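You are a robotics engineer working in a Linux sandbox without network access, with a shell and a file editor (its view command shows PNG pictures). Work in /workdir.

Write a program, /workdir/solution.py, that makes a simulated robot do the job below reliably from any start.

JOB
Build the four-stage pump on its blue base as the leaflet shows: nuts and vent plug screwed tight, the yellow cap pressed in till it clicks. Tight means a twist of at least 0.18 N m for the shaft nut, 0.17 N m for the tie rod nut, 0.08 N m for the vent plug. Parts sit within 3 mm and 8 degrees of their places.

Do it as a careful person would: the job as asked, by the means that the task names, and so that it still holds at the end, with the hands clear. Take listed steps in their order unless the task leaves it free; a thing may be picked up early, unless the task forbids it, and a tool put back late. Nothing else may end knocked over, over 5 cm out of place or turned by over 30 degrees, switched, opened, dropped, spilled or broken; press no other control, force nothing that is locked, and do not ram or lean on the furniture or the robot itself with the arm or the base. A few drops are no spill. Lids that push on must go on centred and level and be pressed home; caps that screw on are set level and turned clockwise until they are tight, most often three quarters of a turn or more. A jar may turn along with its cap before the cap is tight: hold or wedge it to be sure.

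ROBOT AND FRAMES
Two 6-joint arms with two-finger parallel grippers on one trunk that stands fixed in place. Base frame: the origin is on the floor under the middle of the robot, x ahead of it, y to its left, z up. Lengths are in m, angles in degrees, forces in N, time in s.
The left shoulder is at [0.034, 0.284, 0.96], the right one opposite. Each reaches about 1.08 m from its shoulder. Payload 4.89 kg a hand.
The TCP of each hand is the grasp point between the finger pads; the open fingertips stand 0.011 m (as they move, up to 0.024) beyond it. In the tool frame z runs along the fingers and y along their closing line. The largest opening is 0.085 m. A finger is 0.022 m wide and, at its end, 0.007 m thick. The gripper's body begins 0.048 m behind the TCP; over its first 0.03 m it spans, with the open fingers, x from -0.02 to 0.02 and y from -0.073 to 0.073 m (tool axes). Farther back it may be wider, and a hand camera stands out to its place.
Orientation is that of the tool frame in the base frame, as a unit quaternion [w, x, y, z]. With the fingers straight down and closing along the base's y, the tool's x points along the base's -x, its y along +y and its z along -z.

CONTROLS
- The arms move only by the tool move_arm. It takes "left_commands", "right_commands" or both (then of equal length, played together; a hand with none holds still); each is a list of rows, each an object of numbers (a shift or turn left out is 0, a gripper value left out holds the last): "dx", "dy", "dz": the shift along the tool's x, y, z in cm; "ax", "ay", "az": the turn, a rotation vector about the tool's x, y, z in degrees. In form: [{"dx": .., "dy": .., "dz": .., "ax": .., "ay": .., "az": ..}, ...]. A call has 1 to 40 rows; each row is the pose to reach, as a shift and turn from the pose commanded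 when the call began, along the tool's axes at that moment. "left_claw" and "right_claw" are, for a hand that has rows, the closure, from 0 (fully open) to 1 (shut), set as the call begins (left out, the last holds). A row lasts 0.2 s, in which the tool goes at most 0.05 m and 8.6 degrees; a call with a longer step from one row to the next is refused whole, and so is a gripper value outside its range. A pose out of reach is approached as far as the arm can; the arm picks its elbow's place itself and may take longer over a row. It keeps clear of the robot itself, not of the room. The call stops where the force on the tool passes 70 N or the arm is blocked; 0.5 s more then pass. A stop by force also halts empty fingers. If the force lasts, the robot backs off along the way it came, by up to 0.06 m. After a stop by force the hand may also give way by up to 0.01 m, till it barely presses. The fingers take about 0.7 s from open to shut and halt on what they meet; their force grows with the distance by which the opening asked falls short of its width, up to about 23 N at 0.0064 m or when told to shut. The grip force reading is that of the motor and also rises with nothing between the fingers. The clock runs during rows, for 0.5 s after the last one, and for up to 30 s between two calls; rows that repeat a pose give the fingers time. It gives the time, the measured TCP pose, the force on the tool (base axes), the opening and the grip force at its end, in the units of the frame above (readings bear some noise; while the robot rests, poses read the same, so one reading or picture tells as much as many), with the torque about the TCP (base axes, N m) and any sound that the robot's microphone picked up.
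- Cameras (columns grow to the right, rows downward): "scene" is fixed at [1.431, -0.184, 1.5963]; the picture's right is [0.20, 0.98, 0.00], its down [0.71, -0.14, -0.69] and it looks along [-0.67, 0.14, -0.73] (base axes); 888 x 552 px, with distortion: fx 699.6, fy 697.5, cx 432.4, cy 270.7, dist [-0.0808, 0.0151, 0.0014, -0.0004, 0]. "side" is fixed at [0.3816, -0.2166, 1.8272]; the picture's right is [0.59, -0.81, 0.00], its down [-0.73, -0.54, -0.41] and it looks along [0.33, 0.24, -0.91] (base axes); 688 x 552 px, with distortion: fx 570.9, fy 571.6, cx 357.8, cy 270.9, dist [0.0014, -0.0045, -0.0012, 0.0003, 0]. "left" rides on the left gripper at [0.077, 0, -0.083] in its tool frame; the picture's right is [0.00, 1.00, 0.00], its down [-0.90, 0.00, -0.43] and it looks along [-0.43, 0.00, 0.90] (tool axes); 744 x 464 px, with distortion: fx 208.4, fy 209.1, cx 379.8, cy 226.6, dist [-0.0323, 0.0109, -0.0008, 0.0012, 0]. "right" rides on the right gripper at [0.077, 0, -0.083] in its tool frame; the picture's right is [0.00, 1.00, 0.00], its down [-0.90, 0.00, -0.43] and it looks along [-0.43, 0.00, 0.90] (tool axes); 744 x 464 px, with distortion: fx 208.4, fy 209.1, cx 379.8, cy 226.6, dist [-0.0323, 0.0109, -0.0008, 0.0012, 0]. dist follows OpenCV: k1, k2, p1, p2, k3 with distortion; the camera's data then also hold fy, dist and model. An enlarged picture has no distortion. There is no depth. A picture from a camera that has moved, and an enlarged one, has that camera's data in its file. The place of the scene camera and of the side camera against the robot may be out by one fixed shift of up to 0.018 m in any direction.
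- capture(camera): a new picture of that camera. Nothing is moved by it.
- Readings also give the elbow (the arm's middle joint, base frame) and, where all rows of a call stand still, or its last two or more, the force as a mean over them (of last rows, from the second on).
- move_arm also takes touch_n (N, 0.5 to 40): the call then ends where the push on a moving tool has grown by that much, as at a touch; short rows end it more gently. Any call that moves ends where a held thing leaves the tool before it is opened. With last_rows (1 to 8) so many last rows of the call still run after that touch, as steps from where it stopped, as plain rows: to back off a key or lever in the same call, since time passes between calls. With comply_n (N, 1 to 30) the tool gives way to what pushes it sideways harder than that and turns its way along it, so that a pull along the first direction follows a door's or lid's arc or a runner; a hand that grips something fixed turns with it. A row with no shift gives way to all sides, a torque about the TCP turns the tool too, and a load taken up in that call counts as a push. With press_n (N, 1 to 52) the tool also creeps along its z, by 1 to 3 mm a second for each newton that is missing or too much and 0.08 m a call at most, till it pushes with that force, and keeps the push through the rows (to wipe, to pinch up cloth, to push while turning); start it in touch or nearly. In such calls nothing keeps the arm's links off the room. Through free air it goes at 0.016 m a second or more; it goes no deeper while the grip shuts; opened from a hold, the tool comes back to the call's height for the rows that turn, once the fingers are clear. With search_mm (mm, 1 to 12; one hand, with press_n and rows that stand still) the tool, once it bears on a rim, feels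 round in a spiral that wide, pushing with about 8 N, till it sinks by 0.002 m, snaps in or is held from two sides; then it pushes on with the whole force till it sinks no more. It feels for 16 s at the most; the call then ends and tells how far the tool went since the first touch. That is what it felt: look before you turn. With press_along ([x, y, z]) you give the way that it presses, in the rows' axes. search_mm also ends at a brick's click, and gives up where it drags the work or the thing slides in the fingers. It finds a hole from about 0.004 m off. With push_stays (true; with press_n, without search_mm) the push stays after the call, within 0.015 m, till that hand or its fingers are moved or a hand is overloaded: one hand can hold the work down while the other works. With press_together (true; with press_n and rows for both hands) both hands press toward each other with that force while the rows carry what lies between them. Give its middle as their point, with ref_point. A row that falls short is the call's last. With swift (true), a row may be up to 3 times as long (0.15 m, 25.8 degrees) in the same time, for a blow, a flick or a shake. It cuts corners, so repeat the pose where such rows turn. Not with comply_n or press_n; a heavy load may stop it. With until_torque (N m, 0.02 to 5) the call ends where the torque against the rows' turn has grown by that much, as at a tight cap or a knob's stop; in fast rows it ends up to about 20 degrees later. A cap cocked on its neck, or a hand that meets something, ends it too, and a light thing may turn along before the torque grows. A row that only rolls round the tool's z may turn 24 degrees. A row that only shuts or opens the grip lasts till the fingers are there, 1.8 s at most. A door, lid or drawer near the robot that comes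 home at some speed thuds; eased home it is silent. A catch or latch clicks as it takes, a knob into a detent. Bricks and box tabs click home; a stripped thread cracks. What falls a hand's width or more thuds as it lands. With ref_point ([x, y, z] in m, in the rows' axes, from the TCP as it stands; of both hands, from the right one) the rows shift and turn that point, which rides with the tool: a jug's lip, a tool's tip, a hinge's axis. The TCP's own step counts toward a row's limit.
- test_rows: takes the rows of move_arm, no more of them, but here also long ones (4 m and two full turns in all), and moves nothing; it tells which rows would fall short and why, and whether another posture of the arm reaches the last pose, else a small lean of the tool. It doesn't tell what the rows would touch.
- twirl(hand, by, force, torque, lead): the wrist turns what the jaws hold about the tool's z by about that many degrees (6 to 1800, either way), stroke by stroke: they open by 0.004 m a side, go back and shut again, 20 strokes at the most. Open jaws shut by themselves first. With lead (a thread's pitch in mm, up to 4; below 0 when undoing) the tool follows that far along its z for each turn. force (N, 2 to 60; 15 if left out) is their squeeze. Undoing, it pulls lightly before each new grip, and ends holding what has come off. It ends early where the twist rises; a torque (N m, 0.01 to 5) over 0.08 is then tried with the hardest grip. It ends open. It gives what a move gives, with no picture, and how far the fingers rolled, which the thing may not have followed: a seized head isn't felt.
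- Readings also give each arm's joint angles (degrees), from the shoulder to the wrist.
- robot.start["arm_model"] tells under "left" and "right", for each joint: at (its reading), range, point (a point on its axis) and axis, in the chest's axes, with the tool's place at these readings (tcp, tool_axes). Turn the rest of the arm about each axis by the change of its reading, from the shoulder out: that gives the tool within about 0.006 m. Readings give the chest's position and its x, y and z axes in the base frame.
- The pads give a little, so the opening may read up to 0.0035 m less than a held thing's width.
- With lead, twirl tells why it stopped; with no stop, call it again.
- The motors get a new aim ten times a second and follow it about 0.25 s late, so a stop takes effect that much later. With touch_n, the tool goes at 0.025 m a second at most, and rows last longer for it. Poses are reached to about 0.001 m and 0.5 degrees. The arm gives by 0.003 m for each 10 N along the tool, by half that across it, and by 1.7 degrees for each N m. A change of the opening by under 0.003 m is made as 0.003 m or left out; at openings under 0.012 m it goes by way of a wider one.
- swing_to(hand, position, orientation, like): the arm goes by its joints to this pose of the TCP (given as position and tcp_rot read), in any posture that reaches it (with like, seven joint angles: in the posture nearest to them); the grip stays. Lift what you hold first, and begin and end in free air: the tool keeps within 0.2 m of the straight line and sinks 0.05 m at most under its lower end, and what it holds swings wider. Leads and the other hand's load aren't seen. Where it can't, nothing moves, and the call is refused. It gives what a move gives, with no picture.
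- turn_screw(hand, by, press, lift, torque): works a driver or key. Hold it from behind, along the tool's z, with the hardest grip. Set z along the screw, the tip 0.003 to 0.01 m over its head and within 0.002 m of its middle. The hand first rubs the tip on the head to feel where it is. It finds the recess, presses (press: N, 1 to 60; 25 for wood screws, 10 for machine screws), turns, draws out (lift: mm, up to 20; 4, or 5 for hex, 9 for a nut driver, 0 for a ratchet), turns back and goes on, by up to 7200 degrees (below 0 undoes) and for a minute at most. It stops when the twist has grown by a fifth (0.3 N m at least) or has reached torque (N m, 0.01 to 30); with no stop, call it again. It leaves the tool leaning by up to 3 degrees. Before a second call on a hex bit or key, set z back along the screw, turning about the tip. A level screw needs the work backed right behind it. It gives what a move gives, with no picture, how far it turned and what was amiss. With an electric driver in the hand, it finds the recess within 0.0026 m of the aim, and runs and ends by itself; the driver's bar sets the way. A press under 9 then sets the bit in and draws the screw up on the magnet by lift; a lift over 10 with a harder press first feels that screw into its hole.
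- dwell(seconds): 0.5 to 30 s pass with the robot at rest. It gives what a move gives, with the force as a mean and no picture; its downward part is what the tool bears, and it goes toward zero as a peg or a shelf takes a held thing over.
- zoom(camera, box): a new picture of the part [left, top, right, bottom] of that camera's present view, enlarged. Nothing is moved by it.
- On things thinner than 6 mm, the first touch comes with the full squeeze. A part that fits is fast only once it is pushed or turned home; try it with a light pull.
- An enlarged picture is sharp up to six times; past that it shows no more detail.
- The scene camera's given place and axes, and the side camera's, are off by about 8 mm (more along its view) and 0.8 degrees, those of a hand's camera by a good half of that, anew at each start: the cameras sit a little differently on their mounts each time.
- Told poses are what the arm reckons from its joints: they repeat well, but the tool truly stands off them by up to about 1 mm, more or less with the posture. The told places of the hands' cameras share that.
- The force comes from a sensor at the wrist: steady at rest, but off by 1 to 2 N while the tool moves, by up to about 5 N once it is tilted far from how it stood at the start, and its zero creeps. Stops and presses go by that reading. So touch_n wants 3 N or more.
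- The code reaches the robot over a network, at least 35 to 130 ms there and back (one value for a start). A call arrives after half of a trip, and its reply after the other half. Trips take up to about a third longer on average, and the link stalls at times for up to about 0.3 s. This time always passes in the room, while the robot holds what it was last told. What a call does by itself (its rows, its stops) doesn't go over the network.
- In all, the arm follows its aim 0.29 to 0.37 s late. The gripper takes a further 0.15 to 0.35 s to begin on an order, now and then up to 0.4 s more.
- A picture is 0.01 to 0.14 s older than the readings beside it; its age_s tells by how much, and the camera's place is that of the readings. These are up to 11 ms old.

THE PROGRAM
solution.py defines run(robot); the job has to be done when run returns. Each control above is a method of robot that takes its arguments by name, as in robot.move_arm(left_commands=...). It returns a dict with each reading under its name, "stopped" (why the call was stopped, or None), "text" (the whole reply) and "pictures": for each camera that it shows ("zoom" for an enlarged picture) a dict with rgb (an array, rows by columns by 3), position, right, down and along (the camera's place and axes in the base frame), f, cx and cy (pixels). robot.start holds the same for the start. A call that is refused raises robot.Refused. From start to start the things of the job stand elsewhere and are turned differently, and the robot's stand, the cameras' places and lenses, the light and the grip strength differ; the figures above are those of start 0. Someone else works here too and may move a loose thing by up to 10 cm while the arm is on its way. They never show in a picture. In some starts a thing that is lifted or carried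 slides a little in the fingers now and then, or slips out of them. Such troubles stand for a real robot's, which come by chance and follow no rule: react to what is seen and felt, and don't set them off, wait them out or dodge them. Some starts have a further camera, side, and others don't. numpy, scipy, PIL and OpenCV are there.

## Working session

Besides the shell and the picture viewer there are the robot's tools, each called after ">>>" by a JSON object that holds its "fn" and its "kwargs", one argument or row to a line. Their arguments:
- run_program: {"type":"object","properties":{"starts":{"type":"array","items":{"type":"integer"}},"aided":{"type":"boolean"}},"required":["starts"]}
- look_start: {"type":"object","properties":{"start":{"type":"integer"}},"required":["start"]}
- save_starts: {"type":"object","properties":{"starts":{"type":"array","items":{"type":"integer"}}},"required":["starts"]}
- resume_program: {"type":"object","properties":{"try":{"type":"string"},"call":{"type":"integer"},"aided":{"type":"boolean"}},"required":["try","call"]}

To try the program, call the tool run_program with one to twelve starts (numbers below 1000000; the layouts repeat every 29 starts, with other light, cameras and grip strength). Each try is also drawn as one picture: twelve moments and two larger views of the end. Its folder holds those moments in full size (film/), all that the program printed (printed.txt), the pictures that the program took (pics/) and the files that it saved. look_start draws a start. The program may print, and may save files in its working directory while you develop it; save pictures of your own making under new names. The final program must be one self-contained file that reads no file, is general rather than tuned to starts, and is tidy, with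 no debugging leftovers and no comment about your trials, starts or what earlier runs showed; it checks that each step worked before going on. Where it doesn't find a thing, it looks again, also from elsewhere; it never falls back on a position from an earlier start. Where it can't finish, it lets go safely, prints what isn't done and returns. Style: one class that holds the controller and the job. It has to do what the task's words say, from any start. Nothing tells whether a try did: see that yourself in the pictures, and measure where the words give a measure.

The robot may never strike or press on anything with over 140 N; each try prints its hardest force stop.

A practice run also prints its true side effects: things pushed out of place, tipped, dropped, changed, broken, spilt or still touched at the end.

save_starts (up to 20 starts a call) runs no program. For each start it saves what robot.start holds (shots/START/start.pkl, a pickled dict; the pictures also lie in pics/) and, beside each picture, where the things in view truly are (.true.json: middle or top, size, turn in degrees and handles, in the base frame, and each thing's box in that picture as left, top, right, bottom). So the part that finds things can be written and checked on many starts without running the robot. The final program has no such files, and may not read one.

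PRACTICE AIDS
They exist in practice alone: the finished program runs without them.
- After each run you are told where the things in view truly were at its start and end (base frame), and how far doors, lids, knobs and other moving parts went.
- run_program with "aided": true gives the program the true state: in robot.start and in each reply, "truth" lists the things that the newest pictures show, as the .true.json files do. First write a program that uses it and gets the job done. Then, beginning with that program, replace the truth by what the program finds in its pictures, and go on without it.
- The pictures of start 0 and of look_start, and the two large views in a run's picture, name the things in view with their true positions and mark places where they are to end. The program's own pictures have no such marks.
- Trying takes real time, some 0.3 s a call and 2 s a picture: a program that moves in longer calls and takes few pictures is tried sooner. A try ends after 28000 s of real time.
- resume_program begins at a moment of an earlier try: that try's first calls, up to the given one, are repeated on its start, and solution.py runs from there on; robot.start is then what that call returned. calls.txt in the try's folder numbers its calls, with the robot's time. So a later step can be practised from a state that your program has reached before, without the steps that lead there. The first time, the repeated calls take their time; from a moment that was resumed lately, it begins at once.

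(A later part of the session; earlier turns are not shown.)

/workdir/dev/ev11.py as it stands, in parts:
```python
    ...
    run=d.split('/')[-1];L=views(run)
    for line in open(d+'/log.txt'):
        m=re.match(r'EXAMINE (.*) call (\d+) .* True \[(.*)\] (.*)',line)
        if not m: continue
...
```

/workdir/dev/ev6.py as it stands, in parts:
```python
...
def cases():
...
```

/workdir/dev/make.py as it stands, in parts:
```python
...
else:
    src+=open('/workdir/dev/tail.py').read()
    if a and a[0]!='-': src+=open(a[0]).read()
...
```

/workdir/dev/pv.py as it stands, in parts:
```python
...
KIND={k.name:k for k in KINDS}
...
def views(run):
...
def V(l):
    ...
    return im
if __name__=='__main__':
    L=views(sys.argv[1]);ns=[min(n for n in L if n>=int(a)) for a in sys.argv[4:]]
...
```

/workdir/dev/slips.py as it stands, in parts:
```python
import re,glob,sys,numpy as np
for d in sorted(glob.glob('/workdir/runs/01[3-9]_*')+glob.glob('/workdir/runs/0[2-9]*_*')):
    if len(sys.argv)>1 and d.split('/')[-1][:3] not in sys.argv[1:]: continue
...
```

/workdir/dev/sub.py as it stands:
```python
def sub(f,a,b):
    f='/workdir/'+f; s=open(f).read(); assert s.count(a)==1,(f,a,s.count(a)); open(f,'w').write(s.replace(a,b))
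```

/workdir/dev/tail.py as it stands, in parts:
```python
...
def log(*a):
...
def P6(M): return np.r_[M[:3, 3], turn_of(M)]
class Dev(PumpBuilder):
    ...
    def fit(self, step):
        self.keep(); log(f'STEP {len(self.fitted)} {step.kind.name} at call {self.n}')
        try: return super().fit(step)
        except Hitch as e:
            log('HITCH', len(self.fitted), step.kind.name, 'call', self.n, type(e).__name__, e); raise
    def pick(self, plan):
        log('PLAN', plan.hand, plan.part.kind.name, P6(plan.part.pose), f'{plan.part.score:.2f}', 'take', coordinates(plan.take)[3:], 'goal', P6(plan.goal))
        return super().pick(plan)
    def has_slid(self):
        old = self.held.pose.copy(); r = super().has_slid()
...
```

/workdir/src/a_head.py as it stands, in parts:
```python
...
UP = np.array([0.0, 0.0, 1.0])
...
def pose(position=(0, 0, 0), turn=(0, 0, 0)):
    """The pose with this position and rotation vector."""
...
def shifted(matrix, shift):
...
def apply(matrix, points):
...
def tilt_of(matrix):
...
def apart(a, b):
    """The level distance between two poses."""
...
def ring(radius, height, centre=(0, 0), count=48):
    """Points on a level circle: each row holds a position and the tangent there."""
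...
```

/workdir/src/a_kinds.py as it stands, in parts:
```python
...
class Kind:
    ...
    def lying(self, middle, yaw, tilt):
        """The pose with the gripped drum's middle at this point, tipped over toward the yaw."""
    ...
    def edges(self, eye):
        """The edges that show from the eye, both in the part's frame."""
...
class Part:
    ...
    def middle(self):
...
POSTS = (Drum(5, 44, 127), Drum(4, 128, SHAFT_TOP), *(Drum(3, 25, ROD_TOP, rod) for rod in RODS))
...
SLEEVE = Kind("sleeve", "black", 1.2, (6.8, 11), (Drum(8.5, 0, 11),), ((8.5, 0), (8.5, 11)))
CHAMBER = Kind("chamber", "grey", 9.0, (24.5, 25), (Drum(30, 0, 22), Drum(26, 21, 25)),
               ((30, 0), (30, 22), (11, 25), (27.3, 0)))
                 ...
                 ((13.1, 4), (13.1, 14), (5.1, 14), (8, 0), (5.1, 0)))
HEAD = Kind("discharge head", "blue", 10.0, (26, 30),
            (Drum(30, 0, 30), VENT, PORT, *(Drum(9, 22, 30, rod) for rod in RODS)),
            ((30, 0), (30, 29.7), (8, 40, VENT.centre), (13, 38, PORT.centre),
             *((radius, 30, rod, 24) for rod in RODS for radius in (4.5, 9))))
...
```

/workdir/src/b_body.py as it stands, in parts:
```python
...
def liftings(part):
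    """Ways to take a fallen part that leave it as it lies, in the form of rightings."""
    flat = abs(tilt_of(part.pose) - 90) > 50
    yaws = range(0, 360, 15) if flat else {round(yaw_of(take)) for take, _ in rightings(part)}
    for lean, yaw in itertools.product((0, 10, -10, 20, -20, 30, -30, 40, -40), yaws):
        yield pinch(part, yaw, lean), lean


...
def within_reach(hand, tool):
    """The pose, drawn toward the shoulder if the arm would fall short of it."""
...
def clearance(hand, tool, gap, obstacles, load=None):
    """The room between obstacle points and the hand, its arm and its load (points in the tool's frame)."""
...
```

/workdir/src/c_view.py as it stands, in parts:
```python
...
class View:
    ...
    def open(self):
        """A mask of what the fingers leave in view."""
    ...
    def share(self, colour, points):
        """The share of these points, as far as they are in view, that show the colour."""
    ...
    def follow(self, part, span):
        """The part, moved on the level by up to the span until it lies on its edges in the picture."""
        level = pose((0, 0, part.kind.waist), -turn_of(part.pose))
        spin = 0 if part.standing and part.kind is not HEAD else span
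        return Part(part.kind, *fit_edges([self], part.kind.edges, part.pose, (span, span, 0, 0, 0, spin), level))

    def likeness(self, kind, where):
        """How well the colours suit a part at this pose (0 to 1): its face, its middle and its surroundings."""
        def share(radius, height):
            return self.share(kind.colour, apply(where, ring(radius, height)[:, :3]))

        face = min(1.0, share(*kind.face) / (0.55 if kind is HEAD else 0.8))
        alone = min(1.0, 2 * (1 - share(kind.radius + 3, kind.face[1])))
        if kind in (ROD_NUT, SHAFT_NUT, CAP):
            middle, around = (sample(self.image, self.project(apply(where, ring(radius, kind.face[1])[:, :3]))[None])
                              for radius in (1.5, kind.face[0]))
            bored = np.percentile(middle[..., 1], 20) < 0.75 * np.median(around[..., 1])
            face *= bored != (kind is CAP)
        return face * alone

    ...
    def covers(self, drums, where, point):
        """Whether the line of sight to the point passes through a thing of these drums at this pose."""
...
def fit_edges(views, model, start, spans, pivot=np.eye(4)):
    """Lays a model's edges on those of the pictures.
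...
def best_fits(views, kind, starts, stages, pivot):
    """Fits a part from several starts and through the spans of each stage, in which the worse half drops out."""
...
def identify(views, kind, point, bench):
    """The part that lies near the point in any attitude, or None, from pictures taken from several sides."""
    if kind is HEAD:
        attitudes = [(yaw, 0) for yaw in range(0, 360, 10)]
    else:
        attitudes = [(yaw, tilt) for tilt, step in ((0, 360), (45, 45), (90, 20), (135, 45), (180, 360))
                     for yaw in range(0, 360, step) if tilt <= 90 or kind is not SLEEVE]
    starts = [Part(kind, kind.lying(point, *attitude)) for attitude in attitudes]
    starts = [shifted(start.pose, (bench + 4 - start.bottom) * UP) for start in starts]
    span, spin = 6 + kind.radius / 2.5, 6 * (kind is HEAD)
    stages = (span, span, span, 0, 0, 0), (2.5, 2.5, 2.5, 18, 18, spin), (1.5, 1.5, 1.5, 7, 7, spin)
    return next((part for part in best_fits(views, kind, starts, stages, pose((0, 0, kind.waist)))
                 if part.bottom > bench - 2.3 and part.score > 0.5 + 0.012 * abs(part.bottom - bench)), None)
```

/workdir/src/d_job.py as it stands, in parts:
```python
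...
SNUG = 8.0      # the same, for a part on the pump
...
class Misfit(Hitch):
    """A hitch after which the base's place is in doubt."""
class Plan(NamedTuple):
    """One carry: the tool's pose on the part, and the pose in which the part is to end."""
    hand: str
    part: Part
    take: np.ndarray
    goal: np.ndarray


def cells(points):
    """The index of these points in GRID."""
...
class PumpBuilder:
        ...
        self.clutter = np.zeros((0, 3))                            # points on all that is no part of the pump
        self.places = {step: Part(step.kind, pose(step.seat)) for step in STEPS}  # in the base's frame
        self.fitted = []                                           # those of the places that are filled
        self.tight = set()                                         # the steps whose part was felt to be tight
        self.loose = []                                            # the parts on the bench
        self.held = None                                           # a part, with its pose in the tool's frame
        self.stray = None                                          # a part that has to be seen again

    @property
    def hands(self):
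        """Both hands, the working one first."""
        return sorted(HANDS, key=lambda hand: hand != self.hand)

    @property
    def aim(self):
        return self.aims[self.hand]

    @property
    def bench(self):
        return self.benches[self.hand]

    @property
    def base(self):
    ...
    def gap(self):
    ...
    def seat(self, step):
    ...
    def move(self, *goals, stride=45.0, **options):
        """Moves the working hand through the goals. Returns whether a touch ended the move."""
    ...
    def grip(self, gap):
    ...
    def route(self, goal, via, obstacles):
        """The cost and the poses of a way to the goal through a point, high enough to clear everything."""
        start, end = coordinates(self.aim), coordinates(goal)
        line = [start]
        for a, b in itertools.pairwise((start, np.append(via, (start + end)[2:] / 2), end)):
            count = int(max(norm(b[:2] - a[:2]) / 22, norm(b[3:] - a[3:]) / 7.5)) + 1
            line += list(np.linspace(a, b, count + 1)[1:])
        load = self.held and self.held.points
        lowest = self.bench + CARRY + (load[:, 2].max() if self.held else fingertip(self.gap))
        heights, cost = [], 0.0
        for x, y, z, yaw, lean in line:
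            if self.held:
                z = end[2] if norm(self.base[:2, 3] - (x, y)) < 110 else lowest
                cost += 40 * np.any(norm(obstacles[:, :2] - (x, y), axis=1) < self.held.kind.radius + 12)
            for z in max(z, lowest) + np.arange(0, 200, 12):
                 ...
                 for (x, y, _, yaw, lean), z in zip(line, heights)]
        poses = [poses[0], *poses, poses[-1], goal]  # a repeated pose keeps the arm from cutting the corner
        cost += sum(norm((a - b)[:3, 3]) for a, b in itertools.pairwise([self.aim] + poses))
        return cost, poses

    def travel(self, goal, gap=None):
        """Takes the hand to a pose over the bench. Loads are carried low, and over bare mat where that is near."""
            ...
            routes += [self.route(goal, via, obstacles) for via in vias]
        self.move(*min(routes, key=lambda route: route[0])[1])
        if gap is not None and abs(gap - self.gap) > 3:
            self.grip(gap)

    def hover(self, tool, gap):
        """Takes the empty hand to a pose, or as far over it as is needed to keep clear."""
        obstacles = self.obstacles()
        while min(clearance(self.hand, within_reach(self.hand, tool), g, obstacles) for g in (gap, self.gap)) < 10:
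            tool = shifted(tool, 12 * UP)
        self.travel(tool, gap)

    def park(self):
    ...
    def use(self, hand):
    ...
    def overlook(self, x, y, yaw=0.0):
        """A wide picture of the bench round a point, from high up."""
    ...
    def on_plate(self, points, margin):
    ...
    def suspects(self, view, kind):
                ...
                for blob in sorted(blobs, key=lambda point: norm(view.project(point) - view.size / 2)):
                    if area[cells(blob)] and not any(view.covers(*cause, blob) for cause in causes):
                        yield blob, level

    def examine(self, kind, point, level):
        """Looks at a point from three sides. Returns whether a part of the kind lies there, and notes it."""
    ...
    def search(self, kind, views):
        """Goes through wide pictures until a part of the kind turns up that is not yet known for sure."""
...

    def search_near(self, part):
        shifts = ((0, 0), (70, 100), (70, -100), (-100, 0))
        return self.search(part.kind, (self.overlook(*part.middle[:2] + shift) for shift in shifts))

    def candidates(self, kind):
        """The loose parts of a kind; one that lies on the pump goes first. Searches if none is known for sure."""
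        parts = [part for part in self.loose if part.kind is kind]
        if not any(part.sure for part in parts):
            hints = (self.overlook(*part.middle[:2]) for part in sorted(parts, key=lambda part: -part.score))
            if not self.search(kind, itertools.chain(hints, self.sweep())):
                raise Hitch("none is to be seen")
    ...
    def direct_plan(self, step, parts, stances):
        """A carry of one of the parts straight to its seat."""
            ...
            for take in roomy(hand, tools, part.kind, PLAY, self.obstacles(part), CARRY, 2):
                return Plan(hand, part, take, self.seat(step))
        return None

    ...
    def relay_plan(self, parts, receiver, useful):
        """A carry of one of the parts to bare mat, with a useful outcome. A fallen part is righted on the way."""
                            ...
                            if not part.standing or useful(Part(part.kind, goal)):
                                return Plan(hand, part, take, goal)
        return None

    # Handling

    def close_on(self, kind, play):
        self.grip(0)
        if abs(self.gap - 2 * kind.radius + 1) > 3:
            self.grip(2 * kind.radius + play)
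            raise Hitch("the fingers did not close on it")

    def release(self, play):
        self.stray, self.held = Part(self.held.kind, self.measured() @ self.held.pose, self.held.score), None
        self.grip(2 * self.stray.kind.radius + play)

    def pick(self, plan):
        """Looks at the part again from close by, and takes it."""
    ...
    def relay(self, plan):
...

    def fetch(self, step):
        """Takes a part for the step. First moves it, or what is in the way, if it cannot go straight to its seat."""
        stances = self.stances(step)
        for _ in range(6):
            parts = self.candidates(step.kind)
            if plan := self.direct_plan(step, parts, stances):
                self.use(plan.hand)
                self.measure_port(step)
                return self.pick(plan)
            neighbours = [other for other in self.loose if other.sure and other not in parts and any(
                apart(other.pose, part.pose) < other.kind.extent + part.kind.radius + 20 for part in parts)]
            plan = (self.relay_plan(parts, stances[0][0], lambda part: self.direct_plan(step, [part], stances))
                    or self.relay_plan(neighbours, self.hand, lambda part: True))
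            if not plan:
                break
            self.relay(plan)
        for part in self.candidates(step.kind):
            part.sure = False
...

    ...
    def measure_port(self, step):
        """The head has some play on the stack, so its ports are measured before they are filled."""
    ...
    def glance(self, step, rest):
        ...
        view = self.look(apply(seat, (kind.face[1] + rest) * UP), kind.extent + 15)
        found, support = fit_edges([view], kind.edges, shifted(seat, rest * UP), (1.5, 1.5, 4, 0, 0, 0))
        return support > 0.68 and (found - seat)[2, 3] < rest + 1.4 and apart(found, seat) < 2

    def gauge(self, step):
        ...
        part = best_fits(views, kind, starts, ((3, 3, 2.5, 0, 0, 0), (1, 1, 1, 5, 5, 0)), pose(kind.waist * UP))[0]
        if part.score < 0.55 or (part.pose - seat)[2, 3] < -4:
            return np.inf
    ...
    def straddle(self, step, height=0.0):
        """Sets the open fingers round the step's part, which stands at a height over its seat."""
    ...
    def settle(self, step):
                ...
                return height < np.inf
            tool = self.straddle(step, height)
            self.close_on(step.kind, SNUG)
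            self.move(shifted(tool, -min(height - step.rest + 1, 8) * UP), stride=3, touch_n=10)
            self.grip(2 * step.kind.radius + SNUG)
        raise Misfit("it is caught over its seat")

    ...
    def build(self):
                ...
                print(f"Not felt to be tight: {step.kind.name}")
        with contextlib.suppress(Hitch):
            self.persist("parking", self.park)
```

View /tmp/m.png

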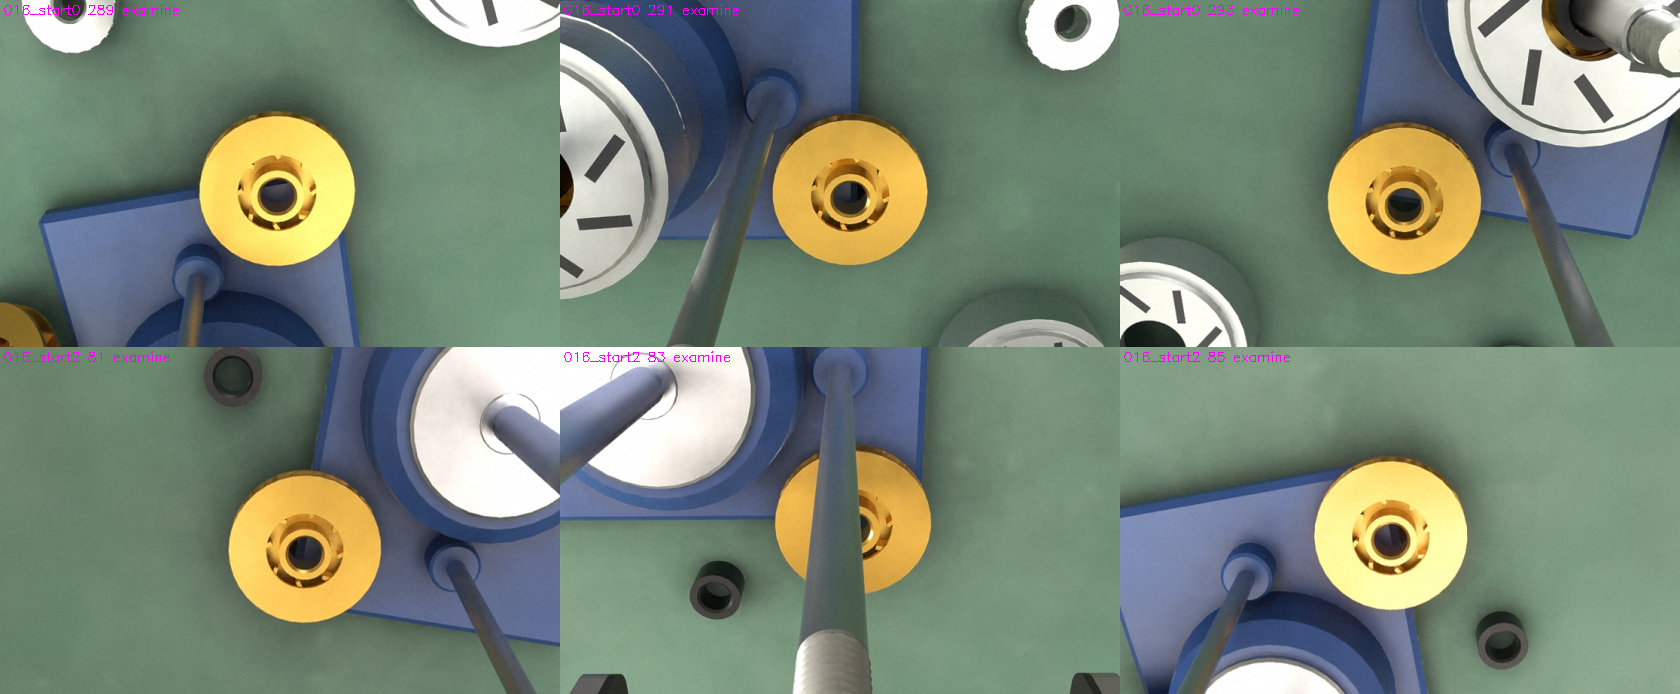

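```bash
cd /workdir/dev; cat > ev12.py <<'E'
from pv import *
import re,ev6
def allcases():
    for s,ls in ev6.cases(): yield f'14s{s}',ls,KIND[ls[1]['kind']],ls[1]['P'],0
    for d in sorted(glob.glob('/workdir/runs/01[5-9]_*')+glob.glob('/workdir/runs/0[2-9]*')):
        run=d.split('/')[-1];L=views(run);ks=sorted(L)
        for line in open(d+'/log.txt'):
            m=re.match(r'EXAMINE (.*) call (\d+) .* True \[(.*)\] (.*)',line)
            if m and not(run=='016_start5' and int(m[2])>163):
                i=ks.index(int(m[2]));l=L[ks[i]];yield run[1:3]+'s'+run[9:],[L[k] for k in ks[i-2:i+1]],KIND[m[1]],l['P'],l['level']
def fits(vs,kind,point,bench):
    attitudes=[(yaw, tilt) for tilt, step in ((0, 360), (45, 45), (90, 20), (135, 45), (180, 360)) for yaw in range(0, 360, step) if tilt <= 90 or kind is not SLEEVE]
    starts = [Part(kind, kind.lying(point, *attitude)) for attitude in attitudes]
    starts = [shifted(start.pose, (bench + 4 - start.bottom) * UP) for start in starts]
    span= 6 + kind.radius / 2.5
    stages = (span, span, span, 0, 0, 0), (2.5, 2.5, 2.5, 18, 18, 0), (1.5, 1.5, 1.5, 7, 7, 0)
    return [p for p in best_fits(vs, kind, starts, stages, pose((0, 0, kind.waist))) if p.bottom>bench-2.3]
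if __name__=='__main__':
  for name,ls,k,P,level in allcases():
    if k.name in('sleeve','discharge head'): continue
    vs=[V(l) for l in ls];F=fits(vs,k,P,ls[1]['bench']+level);D=[]
    for p in F:
        if all(p.pose[:3,2]@q.pose[:3,2]<0.9 for q in D): D.append(p)
    if len(D)>1 and D[0].score-D[1].score<0.25:
      print(name,ls[2]['n'],k.name,' | '.join(f"{p.score:.2f} t{tilt_of(p.pose):.0f} b{p.bottom-ls[1]['bench']:.1f} N{sum(len(k.edges(apply(inv(p.pose),v.eye))) for v in vs)}" for p in D[:3]),flush=True)
E
time python3 ev12.py
```

```text
14s16 233 impeller 0.00 t17 b6.6 N506 | 0.00 t50 b10.9 N514 | 0.00 t43 b15.5 N503
14s3 177 impeller 0.00 t2 b16.4 N503 | 0.00 t56 b-0.3 N507 | 0.00 t72 b27.6 N457
14s3 229 impeller 0.66 t90 b0.8 N440 | 0.51 t89 b-0.8 N516
14s5 234 impeller 0.27 t91 b1.0 N521 | 0.27 t118 b0.7 N441
14s8 99 vent plug 0.00 t33 b2.1 N363 | 0.00 t68 b0.0 N425 | 0.00 t58 b7.8 N384
14s8 159 impeller 0.02 t97 b14.2 N437 | 0.01 t79 b10.9 N477 | 0.01 t89 b8.9 N475
14s8 216 impeller 0.55 t90 b20.9 N500 | 0.46 t90 b21.8 N435 | 0.41 t100 b-1.9 N506
15s12 229 impeller 0.96 t0 b0.4 N507 | 0.88 t180 b-2.3 N361
15s5 190 chamber 0.77 t1 b0.8 N355 | 0.69 t179 b-2.1 N350
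16s0 80 impeller 0.88 t45 b1.0 N519 | 0.71 t142 b4.0 N373 | 0.41 t105 b-2.0 N411
16s0 173 impeller 0.98 t0 b0.4 N508 | 0.88 t179 b-2.2 N362
16s0 259 chamber 0.86 t14 b0.6 N350 | 0.72 t167 b-1.3 N345
16s0 293 impeller 0.96 t180 b10.3 N363 | 0.96 t1 b12.7 N506
16s1 266 chamber 0.66 t164 b0.9 N365 | 0.47 t17 b2.3 N376
16s18 190 chamber 0.83 t179 b-0.5 N354 | 0.61 t0 b2.3 N359 | 0.35 t132 b5.8 N351
16s18 558 impeller 0.59 t107 b4.2 N463 | 0.39 t129 b1.3 N517 | 0.25 t83 b-0.0 N381
16s2 85 impeller 0.84 t0 b13.1 N506 | 0.84 t180 b10.4 N363
16s3 79 impeller 0.91 t24 b0.1 N496 | 0.75 t159 b2.5 N342
16s4 84 impeller 0.93 t40 b12.1 N520 | 0.70 t141 b12.4 N379 | 0.47 t12 b17.1 N502
16s4 265 impeller 0.97 t0 b0.4 N507 | 0.89 t180 b-2.2 N361
16s5 163 impeller 0.54 t1 b0.5 N507 | 0.47 t179 b-2.2 N359
16s8 364 chamber 0.77 t180 b-0.2 N415 | 0.60 t0 b2.8 N427 | 0.27 t91 b-1.8 N436
16s8 403 chamber 0.75 t90 b-0.0 N322 | 0.64 t90 b-0.1 N344 | 0.21 t35 b10.3 N336
real	4m41.148s
user	9m17.499s
sys	0m0.821s
```

```bash
cd /workdir/dev; cat > e1.py <<'E'
from sub import sub
sub('src/a_kinds.py','''    @property
    def bottom(self):''','''    @property
    def flat(self):
        """Whether it lies on a face rather than on its side."""
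        return abs(tilt_of(self.pose) - 90) > 50

    @property
    def bottom(self):''')
sub('src/b_body.py','''    flat = abs(tilt_of(part.pose) - 90) > 50
    yaws = range(0, 360, 15) if flat else''','''    yaws = range(0, 360, 15) if part.flat else''')
sub('src/c_view.py','''        spin = 0 if part.standing and part.kind is not HEAD else span''','''        spin = 0 if part.flat and part.kind is not HEAD else span''')
sub('src/c_view.py','''    def likeness(self, kind, where):''','''    def confirms(self, part):
        """Whether a part's face shows its colour. The largest parts shine, but their edges cannot be mistaken."""
        kind = part.kind
        return kind in (CHAMBER, HEAD) or self.share(kind.colour, apply(part.pose, ring(*kind.face)[:, :3])) > 0.3

    def likeness(self, kind, where):''')
sub('src/c_view.py','''    """The part that lies near the point in any attitude, or None, from pictures taken from several sides."""
''','''    """The part that lies near the point in any attitude, or None, from pictures taken from several sides."""
    def belief(part):
        return part.score - 0.012 * abs(part.bottom - bench) if part.bottom > bench - 2.3 else 0.0

    def merit(part):
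        """A plain face fits a detailed one too, so the attitude that explains more edges is preferred."""
        return belief(part) * np.cbrt(sum(len(kind.edges(apply(inv(part.pose), view.eye))) for view in views))

''')
sub('src/c_view.py','''    return next((part for part in best_fits(views, kind, starts, stages, pose((0, 0, kind.waist)))
                 if part.bottom > bench - 2.3 and part.score > 0.5 + 0.012 * abs(part.bottom - bench)), None)''',
'''    parts = best_fits(views, kind, starts, stages, pose((0, 0, kind.waist)))
    return max((part for part in parts if belief(part) > 0.57), key=merit, default=None)''')
sub('src/d_job.py','''        """The cost and the poses of a way to the goal through a point, high enough to clear everything."""''',
'''        """The cost and the poses of a way through a point to over the goal, high enough to clear everything."""''')
sub('src/d_job.py','''        poses = [poses[0], *poses, poses[-1], goal]  # a repeated pose keeps the arm from cutting the corner
        cost += sum(norm((a - b)[:3, 3]) for a, b in itertools.pairwise([self.aim] + poses))
        return cost, poses
''','''        cost += sum(norm((a - b)[:3, 3]) for a, b in itertools.pairwise([self.aim, *poses, goal]))
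        return cost, [poses[0], *poses, poses[-1]]  # a repeated pose keeps the arm from cutting the corner
''')
sub('src/d_job.py','''        self.move(*min(routes, key=lambda route: route[0])[1])
        if gap is not None and abs(gap - self.gap) > 3:
            self.grip(gap)

    def hover(self, tool, gap):
        """Takes the empty hand to a pose, or as far over it as is needed to keep clear."""
        obstacles = self.obstacles()
        while min(clearance(self.hand, within_reach(self.hand, tool), g, obstacles) for g in (gap, self.gap)) < 10:
            tool = shifted(tool, 12 * UP)
        self.travel(tool, gap)
''','''        way, gap = min(routes, key=lambda route: route[0])[1], gap or self.gap
        cramped = self.is_cramped(goal, gap)
        self.move(*way, *[] if cramped else [goal])
        if abs(gap - self.gap) > 3:
            self.grip(gap)
        if cramped and self.move(goal, touch_n=8):
            raise Misfit("the hand met something")

    def is_cramped(self, tool, gap):
        """Whether the hand has little room in a pose, with its fingers as they are or at the gap."""
        obstacles = self.obstacles()
        return min(clearance(self.hand, tool, opening, obstacles) for opening in (gap, self.gap)) < 10

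    def hover(self, tool, gap):
        """Takes the empty hand to a pose, or as far over it as is needed to keep clear."""
        while self.is_cramped(within_reach(self.hand, tool), gap):
            tool = shifted(tool, 12 * UP)
        self.travel(tool, gap)
''')
sub('src/d_job.py','''                    if area[cells(blob)] and not any(view.covers(*cause, blob) for cause in causes):
                        yield blob, level
''','''                    amid = self.on_plate(blob - level * UP, 30) or view.share("mat", blob + ring(40, 0)[:, :3]) > 0.2
                    if area[cells(blob)] and amid and not any(view.covers(*cause, blob) for cause in causes):
                        yield blob, level
''')
sub('src/d_job.py','''    def search_near(self, part):
        shifts = ((0, 0), (70, 100), (70, -100), (-100, 0))
        return self.search(part.kind, (self.overlook(*part.middle[:2] + shift) for shift in shifts))

    def candidates(self, kind):
        """The loose parts of a kind; one that lies on the pump goes first. Searches if none is known for sure."""''',
'''    def search_near(self, part):
        """Searches round the place where a part was last. A chamber may also hang on the end of a rod or the shaft."""
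        shifts = ((0, 0), (70, 100), (70, -100), (-100, 0))
        posts = POSTS[1:] if part.kind is CHAMBER and apart(part.pose, self.base) < 120 else ()
        return (self.search(part.kind, (self.overlook(*part.middle[:2] + shift) for shift in shifts))
                or any(self.examine(CHAMBER, apply(self.base, (*post.centre, post.top - 25)), post.top - 58)
                       for post in posts))

    def candidates(self, kind):
        """The loose parts of a kind, of which only those on the pump if there are any. Searches if need be."""''')
sub('src/d_job.py','''    def fetch(self, step):
        """Takes a part for the step. First moves it, or what is in the way, if it cannot go straight to its seat."""
        stances = self.stances(step)
        for _ in range(6):
            parts = self.candidates(step.kind)
            if plan := self.direct_plan(step, parts, stances):
                self.use(plan.hand)
                self.measure_port(step)
                return self.pick(plan)
            neighbours = [other for other in self.loose if other.sure and other not in parts and any(
                apart(other.pose, part.pose) < other.kind.extent + part.kind.radius + 20 for part in parts)]
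            plan = (self.relay_plan(parts, stances[0][0], lambda part: self.direct_plan(step, [part], stances))
                    or self.relay_plan(neighbours, self.hand, lambda part: True))
            if not plan:
                break
            self.relay(plan)
''','''    def fetch(self, step):
        """Takes a part for the step. First moves it, or what is in the way, if it cannot go straight to its seat."""
        for _ in range(6):
            plan = self.next_plan(step)
            if not plan:
                break
            if plan.direct:
                self.use(plan.hand)
                self.measure_port(step)
                return self.pick(plan)
            self.relay(plan)
''')
sub('src/d_job.py','''                                return Plan(hand, part, take, goal)
        return None
''','''                                return Plan(hand, part, take, goal)
        return None

    def next_plan(self, step):
        """The next carry that the step calls for. A part that has fallen is cleared up before the others."""
        parts, stances = self.candidates(step.kind), self.stances(step)
        for group in ([part for part in parts if part.level or not part.standing], parts):
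            plan = (self.direct_plan(step, group, stances)
                    or self.relay_plan(group, stances[0][0], lambda part: self.direct_plan(step, [part], stances)))
            if plan:
                return plan
        neighbours = [other for other in self.loose if other.sure and other not in parts and any(
            apart(other.pose, part.pose) < other.kind.extent + part.kind.radius + 20 for part in parts)]
        return self.relay_plan(neighbours, self.hand, lambda part: True)
''')
sub('src/d_job.py','''    """One carry: the tool's pose on the part, and the pose in which the part is to end."""
    hand: str
    part: Part
    take: np.ndarray
    goal: np.ndarray
''','''    """One carry: the tool's pose on the part and, unless it goes to its seat, the pose in which it is set down."""
    hand: str
    part: Part
    take: np.ndarray
    goal: np.ndarray = None
''')
sub('src/d_job.py','return Plan(hand, part, take, self.seat(step))','return Plan(hand, part, take)')
sub('src/d_job.py','            if plan.direct:','            if plan.goal is None:')
sub('src/d_job.py','''        found, support = fit_edges([view], kind.edges, shifted(seat, rest * UP), (1.5, 1.5, 4, 0, 0, 0))
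        return support > 0.68 and (found - seat)[2, 3] < rest + 1.4 and apart(found, seat) < 2
''','''        part = Part(kind, *fit_edges([view], kind.edges, shifted(seat, rest * UP), (1.5, 1.5, 4, 0, 0, 0)))
        return (part.score > 0.68 and view.confirms(part)
                and (part.pose - seat)[2, 3] < rest + 1.4 and apart(part.pose, seat) < 2)
''')
sub('src/d_job.py','''        if part.score < 0.55 or (part.pose - seat)[2, 3] < -4:''','''        if part.score < 0.55 or (part.pose - seat)[2, 3] < -4 or not any(view.confirms(part) for view in views):''')
sub('src/d_job.py','''            tool = self.straddle(step, height)
            self.close_on(step.kind, SNUG)
            self.move(shifted(tool, -min(height - step.rest + 1, 8) * UP), stride=3, touch_n=10)
            self.grip(2 * step.kind.radius + SNUG)
''','''            with contextlib.suppress(Hitch):
                tool = self.straddle(step, height)
                self.close_on(step.kind, SNUG)
                self.move(shifted(tool, -min(height - step.rest + 1, 8) * UP), stride=3, touch_n=10)
                self.grip(2 * step.kind.radius + SNUG)
''')
sub('dev/tail.py',"'goal', P6(plan.goal))","'goal', plan.goal is not None and P6(plan.goal))")
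E
python3 e1.py
```

```text
(no output)
```

```bash
cd /workdir/dev; python3 - <<'E'
from sub import sub
sub('dev/tail.py',"type(e).__name__, e); raise\n","type(e).__name__, e)\n            self.lost = getattr(self, 'lost', 0) + ('none is' in str(e))\n            if self.lost > 1: raise SystemError('lost')\n            raise\n")
E
cd ..; python3 dev/make.py - && cd dev && time python3 mock.py 015_start18 | tail -8
```

```text
sleeve left [49.96  7.  ] lift 0 room 7.6  0.2
chamber left [49.96  0.  ] lift 0 room 10.6  relay right [ 977.83 -328.84] lean 2 -> [820.   -52.   739.56] 0.4
shaft nut left [49.96  0.  ] lift 0 room 13.0  0.1
discharge head left [-130.34    0.  ] lift 0 room 13.0  relay right [994.85   8.21] lean 30 -> [772.   -36.   739.56] 0.3
tie rod nut left [-0.04  0.  ] lift 0 room 11.0  0.1
tie rod nut left [-0.04  4.  ] lift 0 room 11.0  0.1
vent plug left [-0.04  7.  ] lift 0 room 14.2  0.1
cap left [-0.04  4.  ] lift 0 room 11.4  relay right [ 953.84 -221.61] lean 2 -> [820.   -52.   739.56] 0.2
real	0m9.666s
user	0m9.802s
sys	0m0.044s
```

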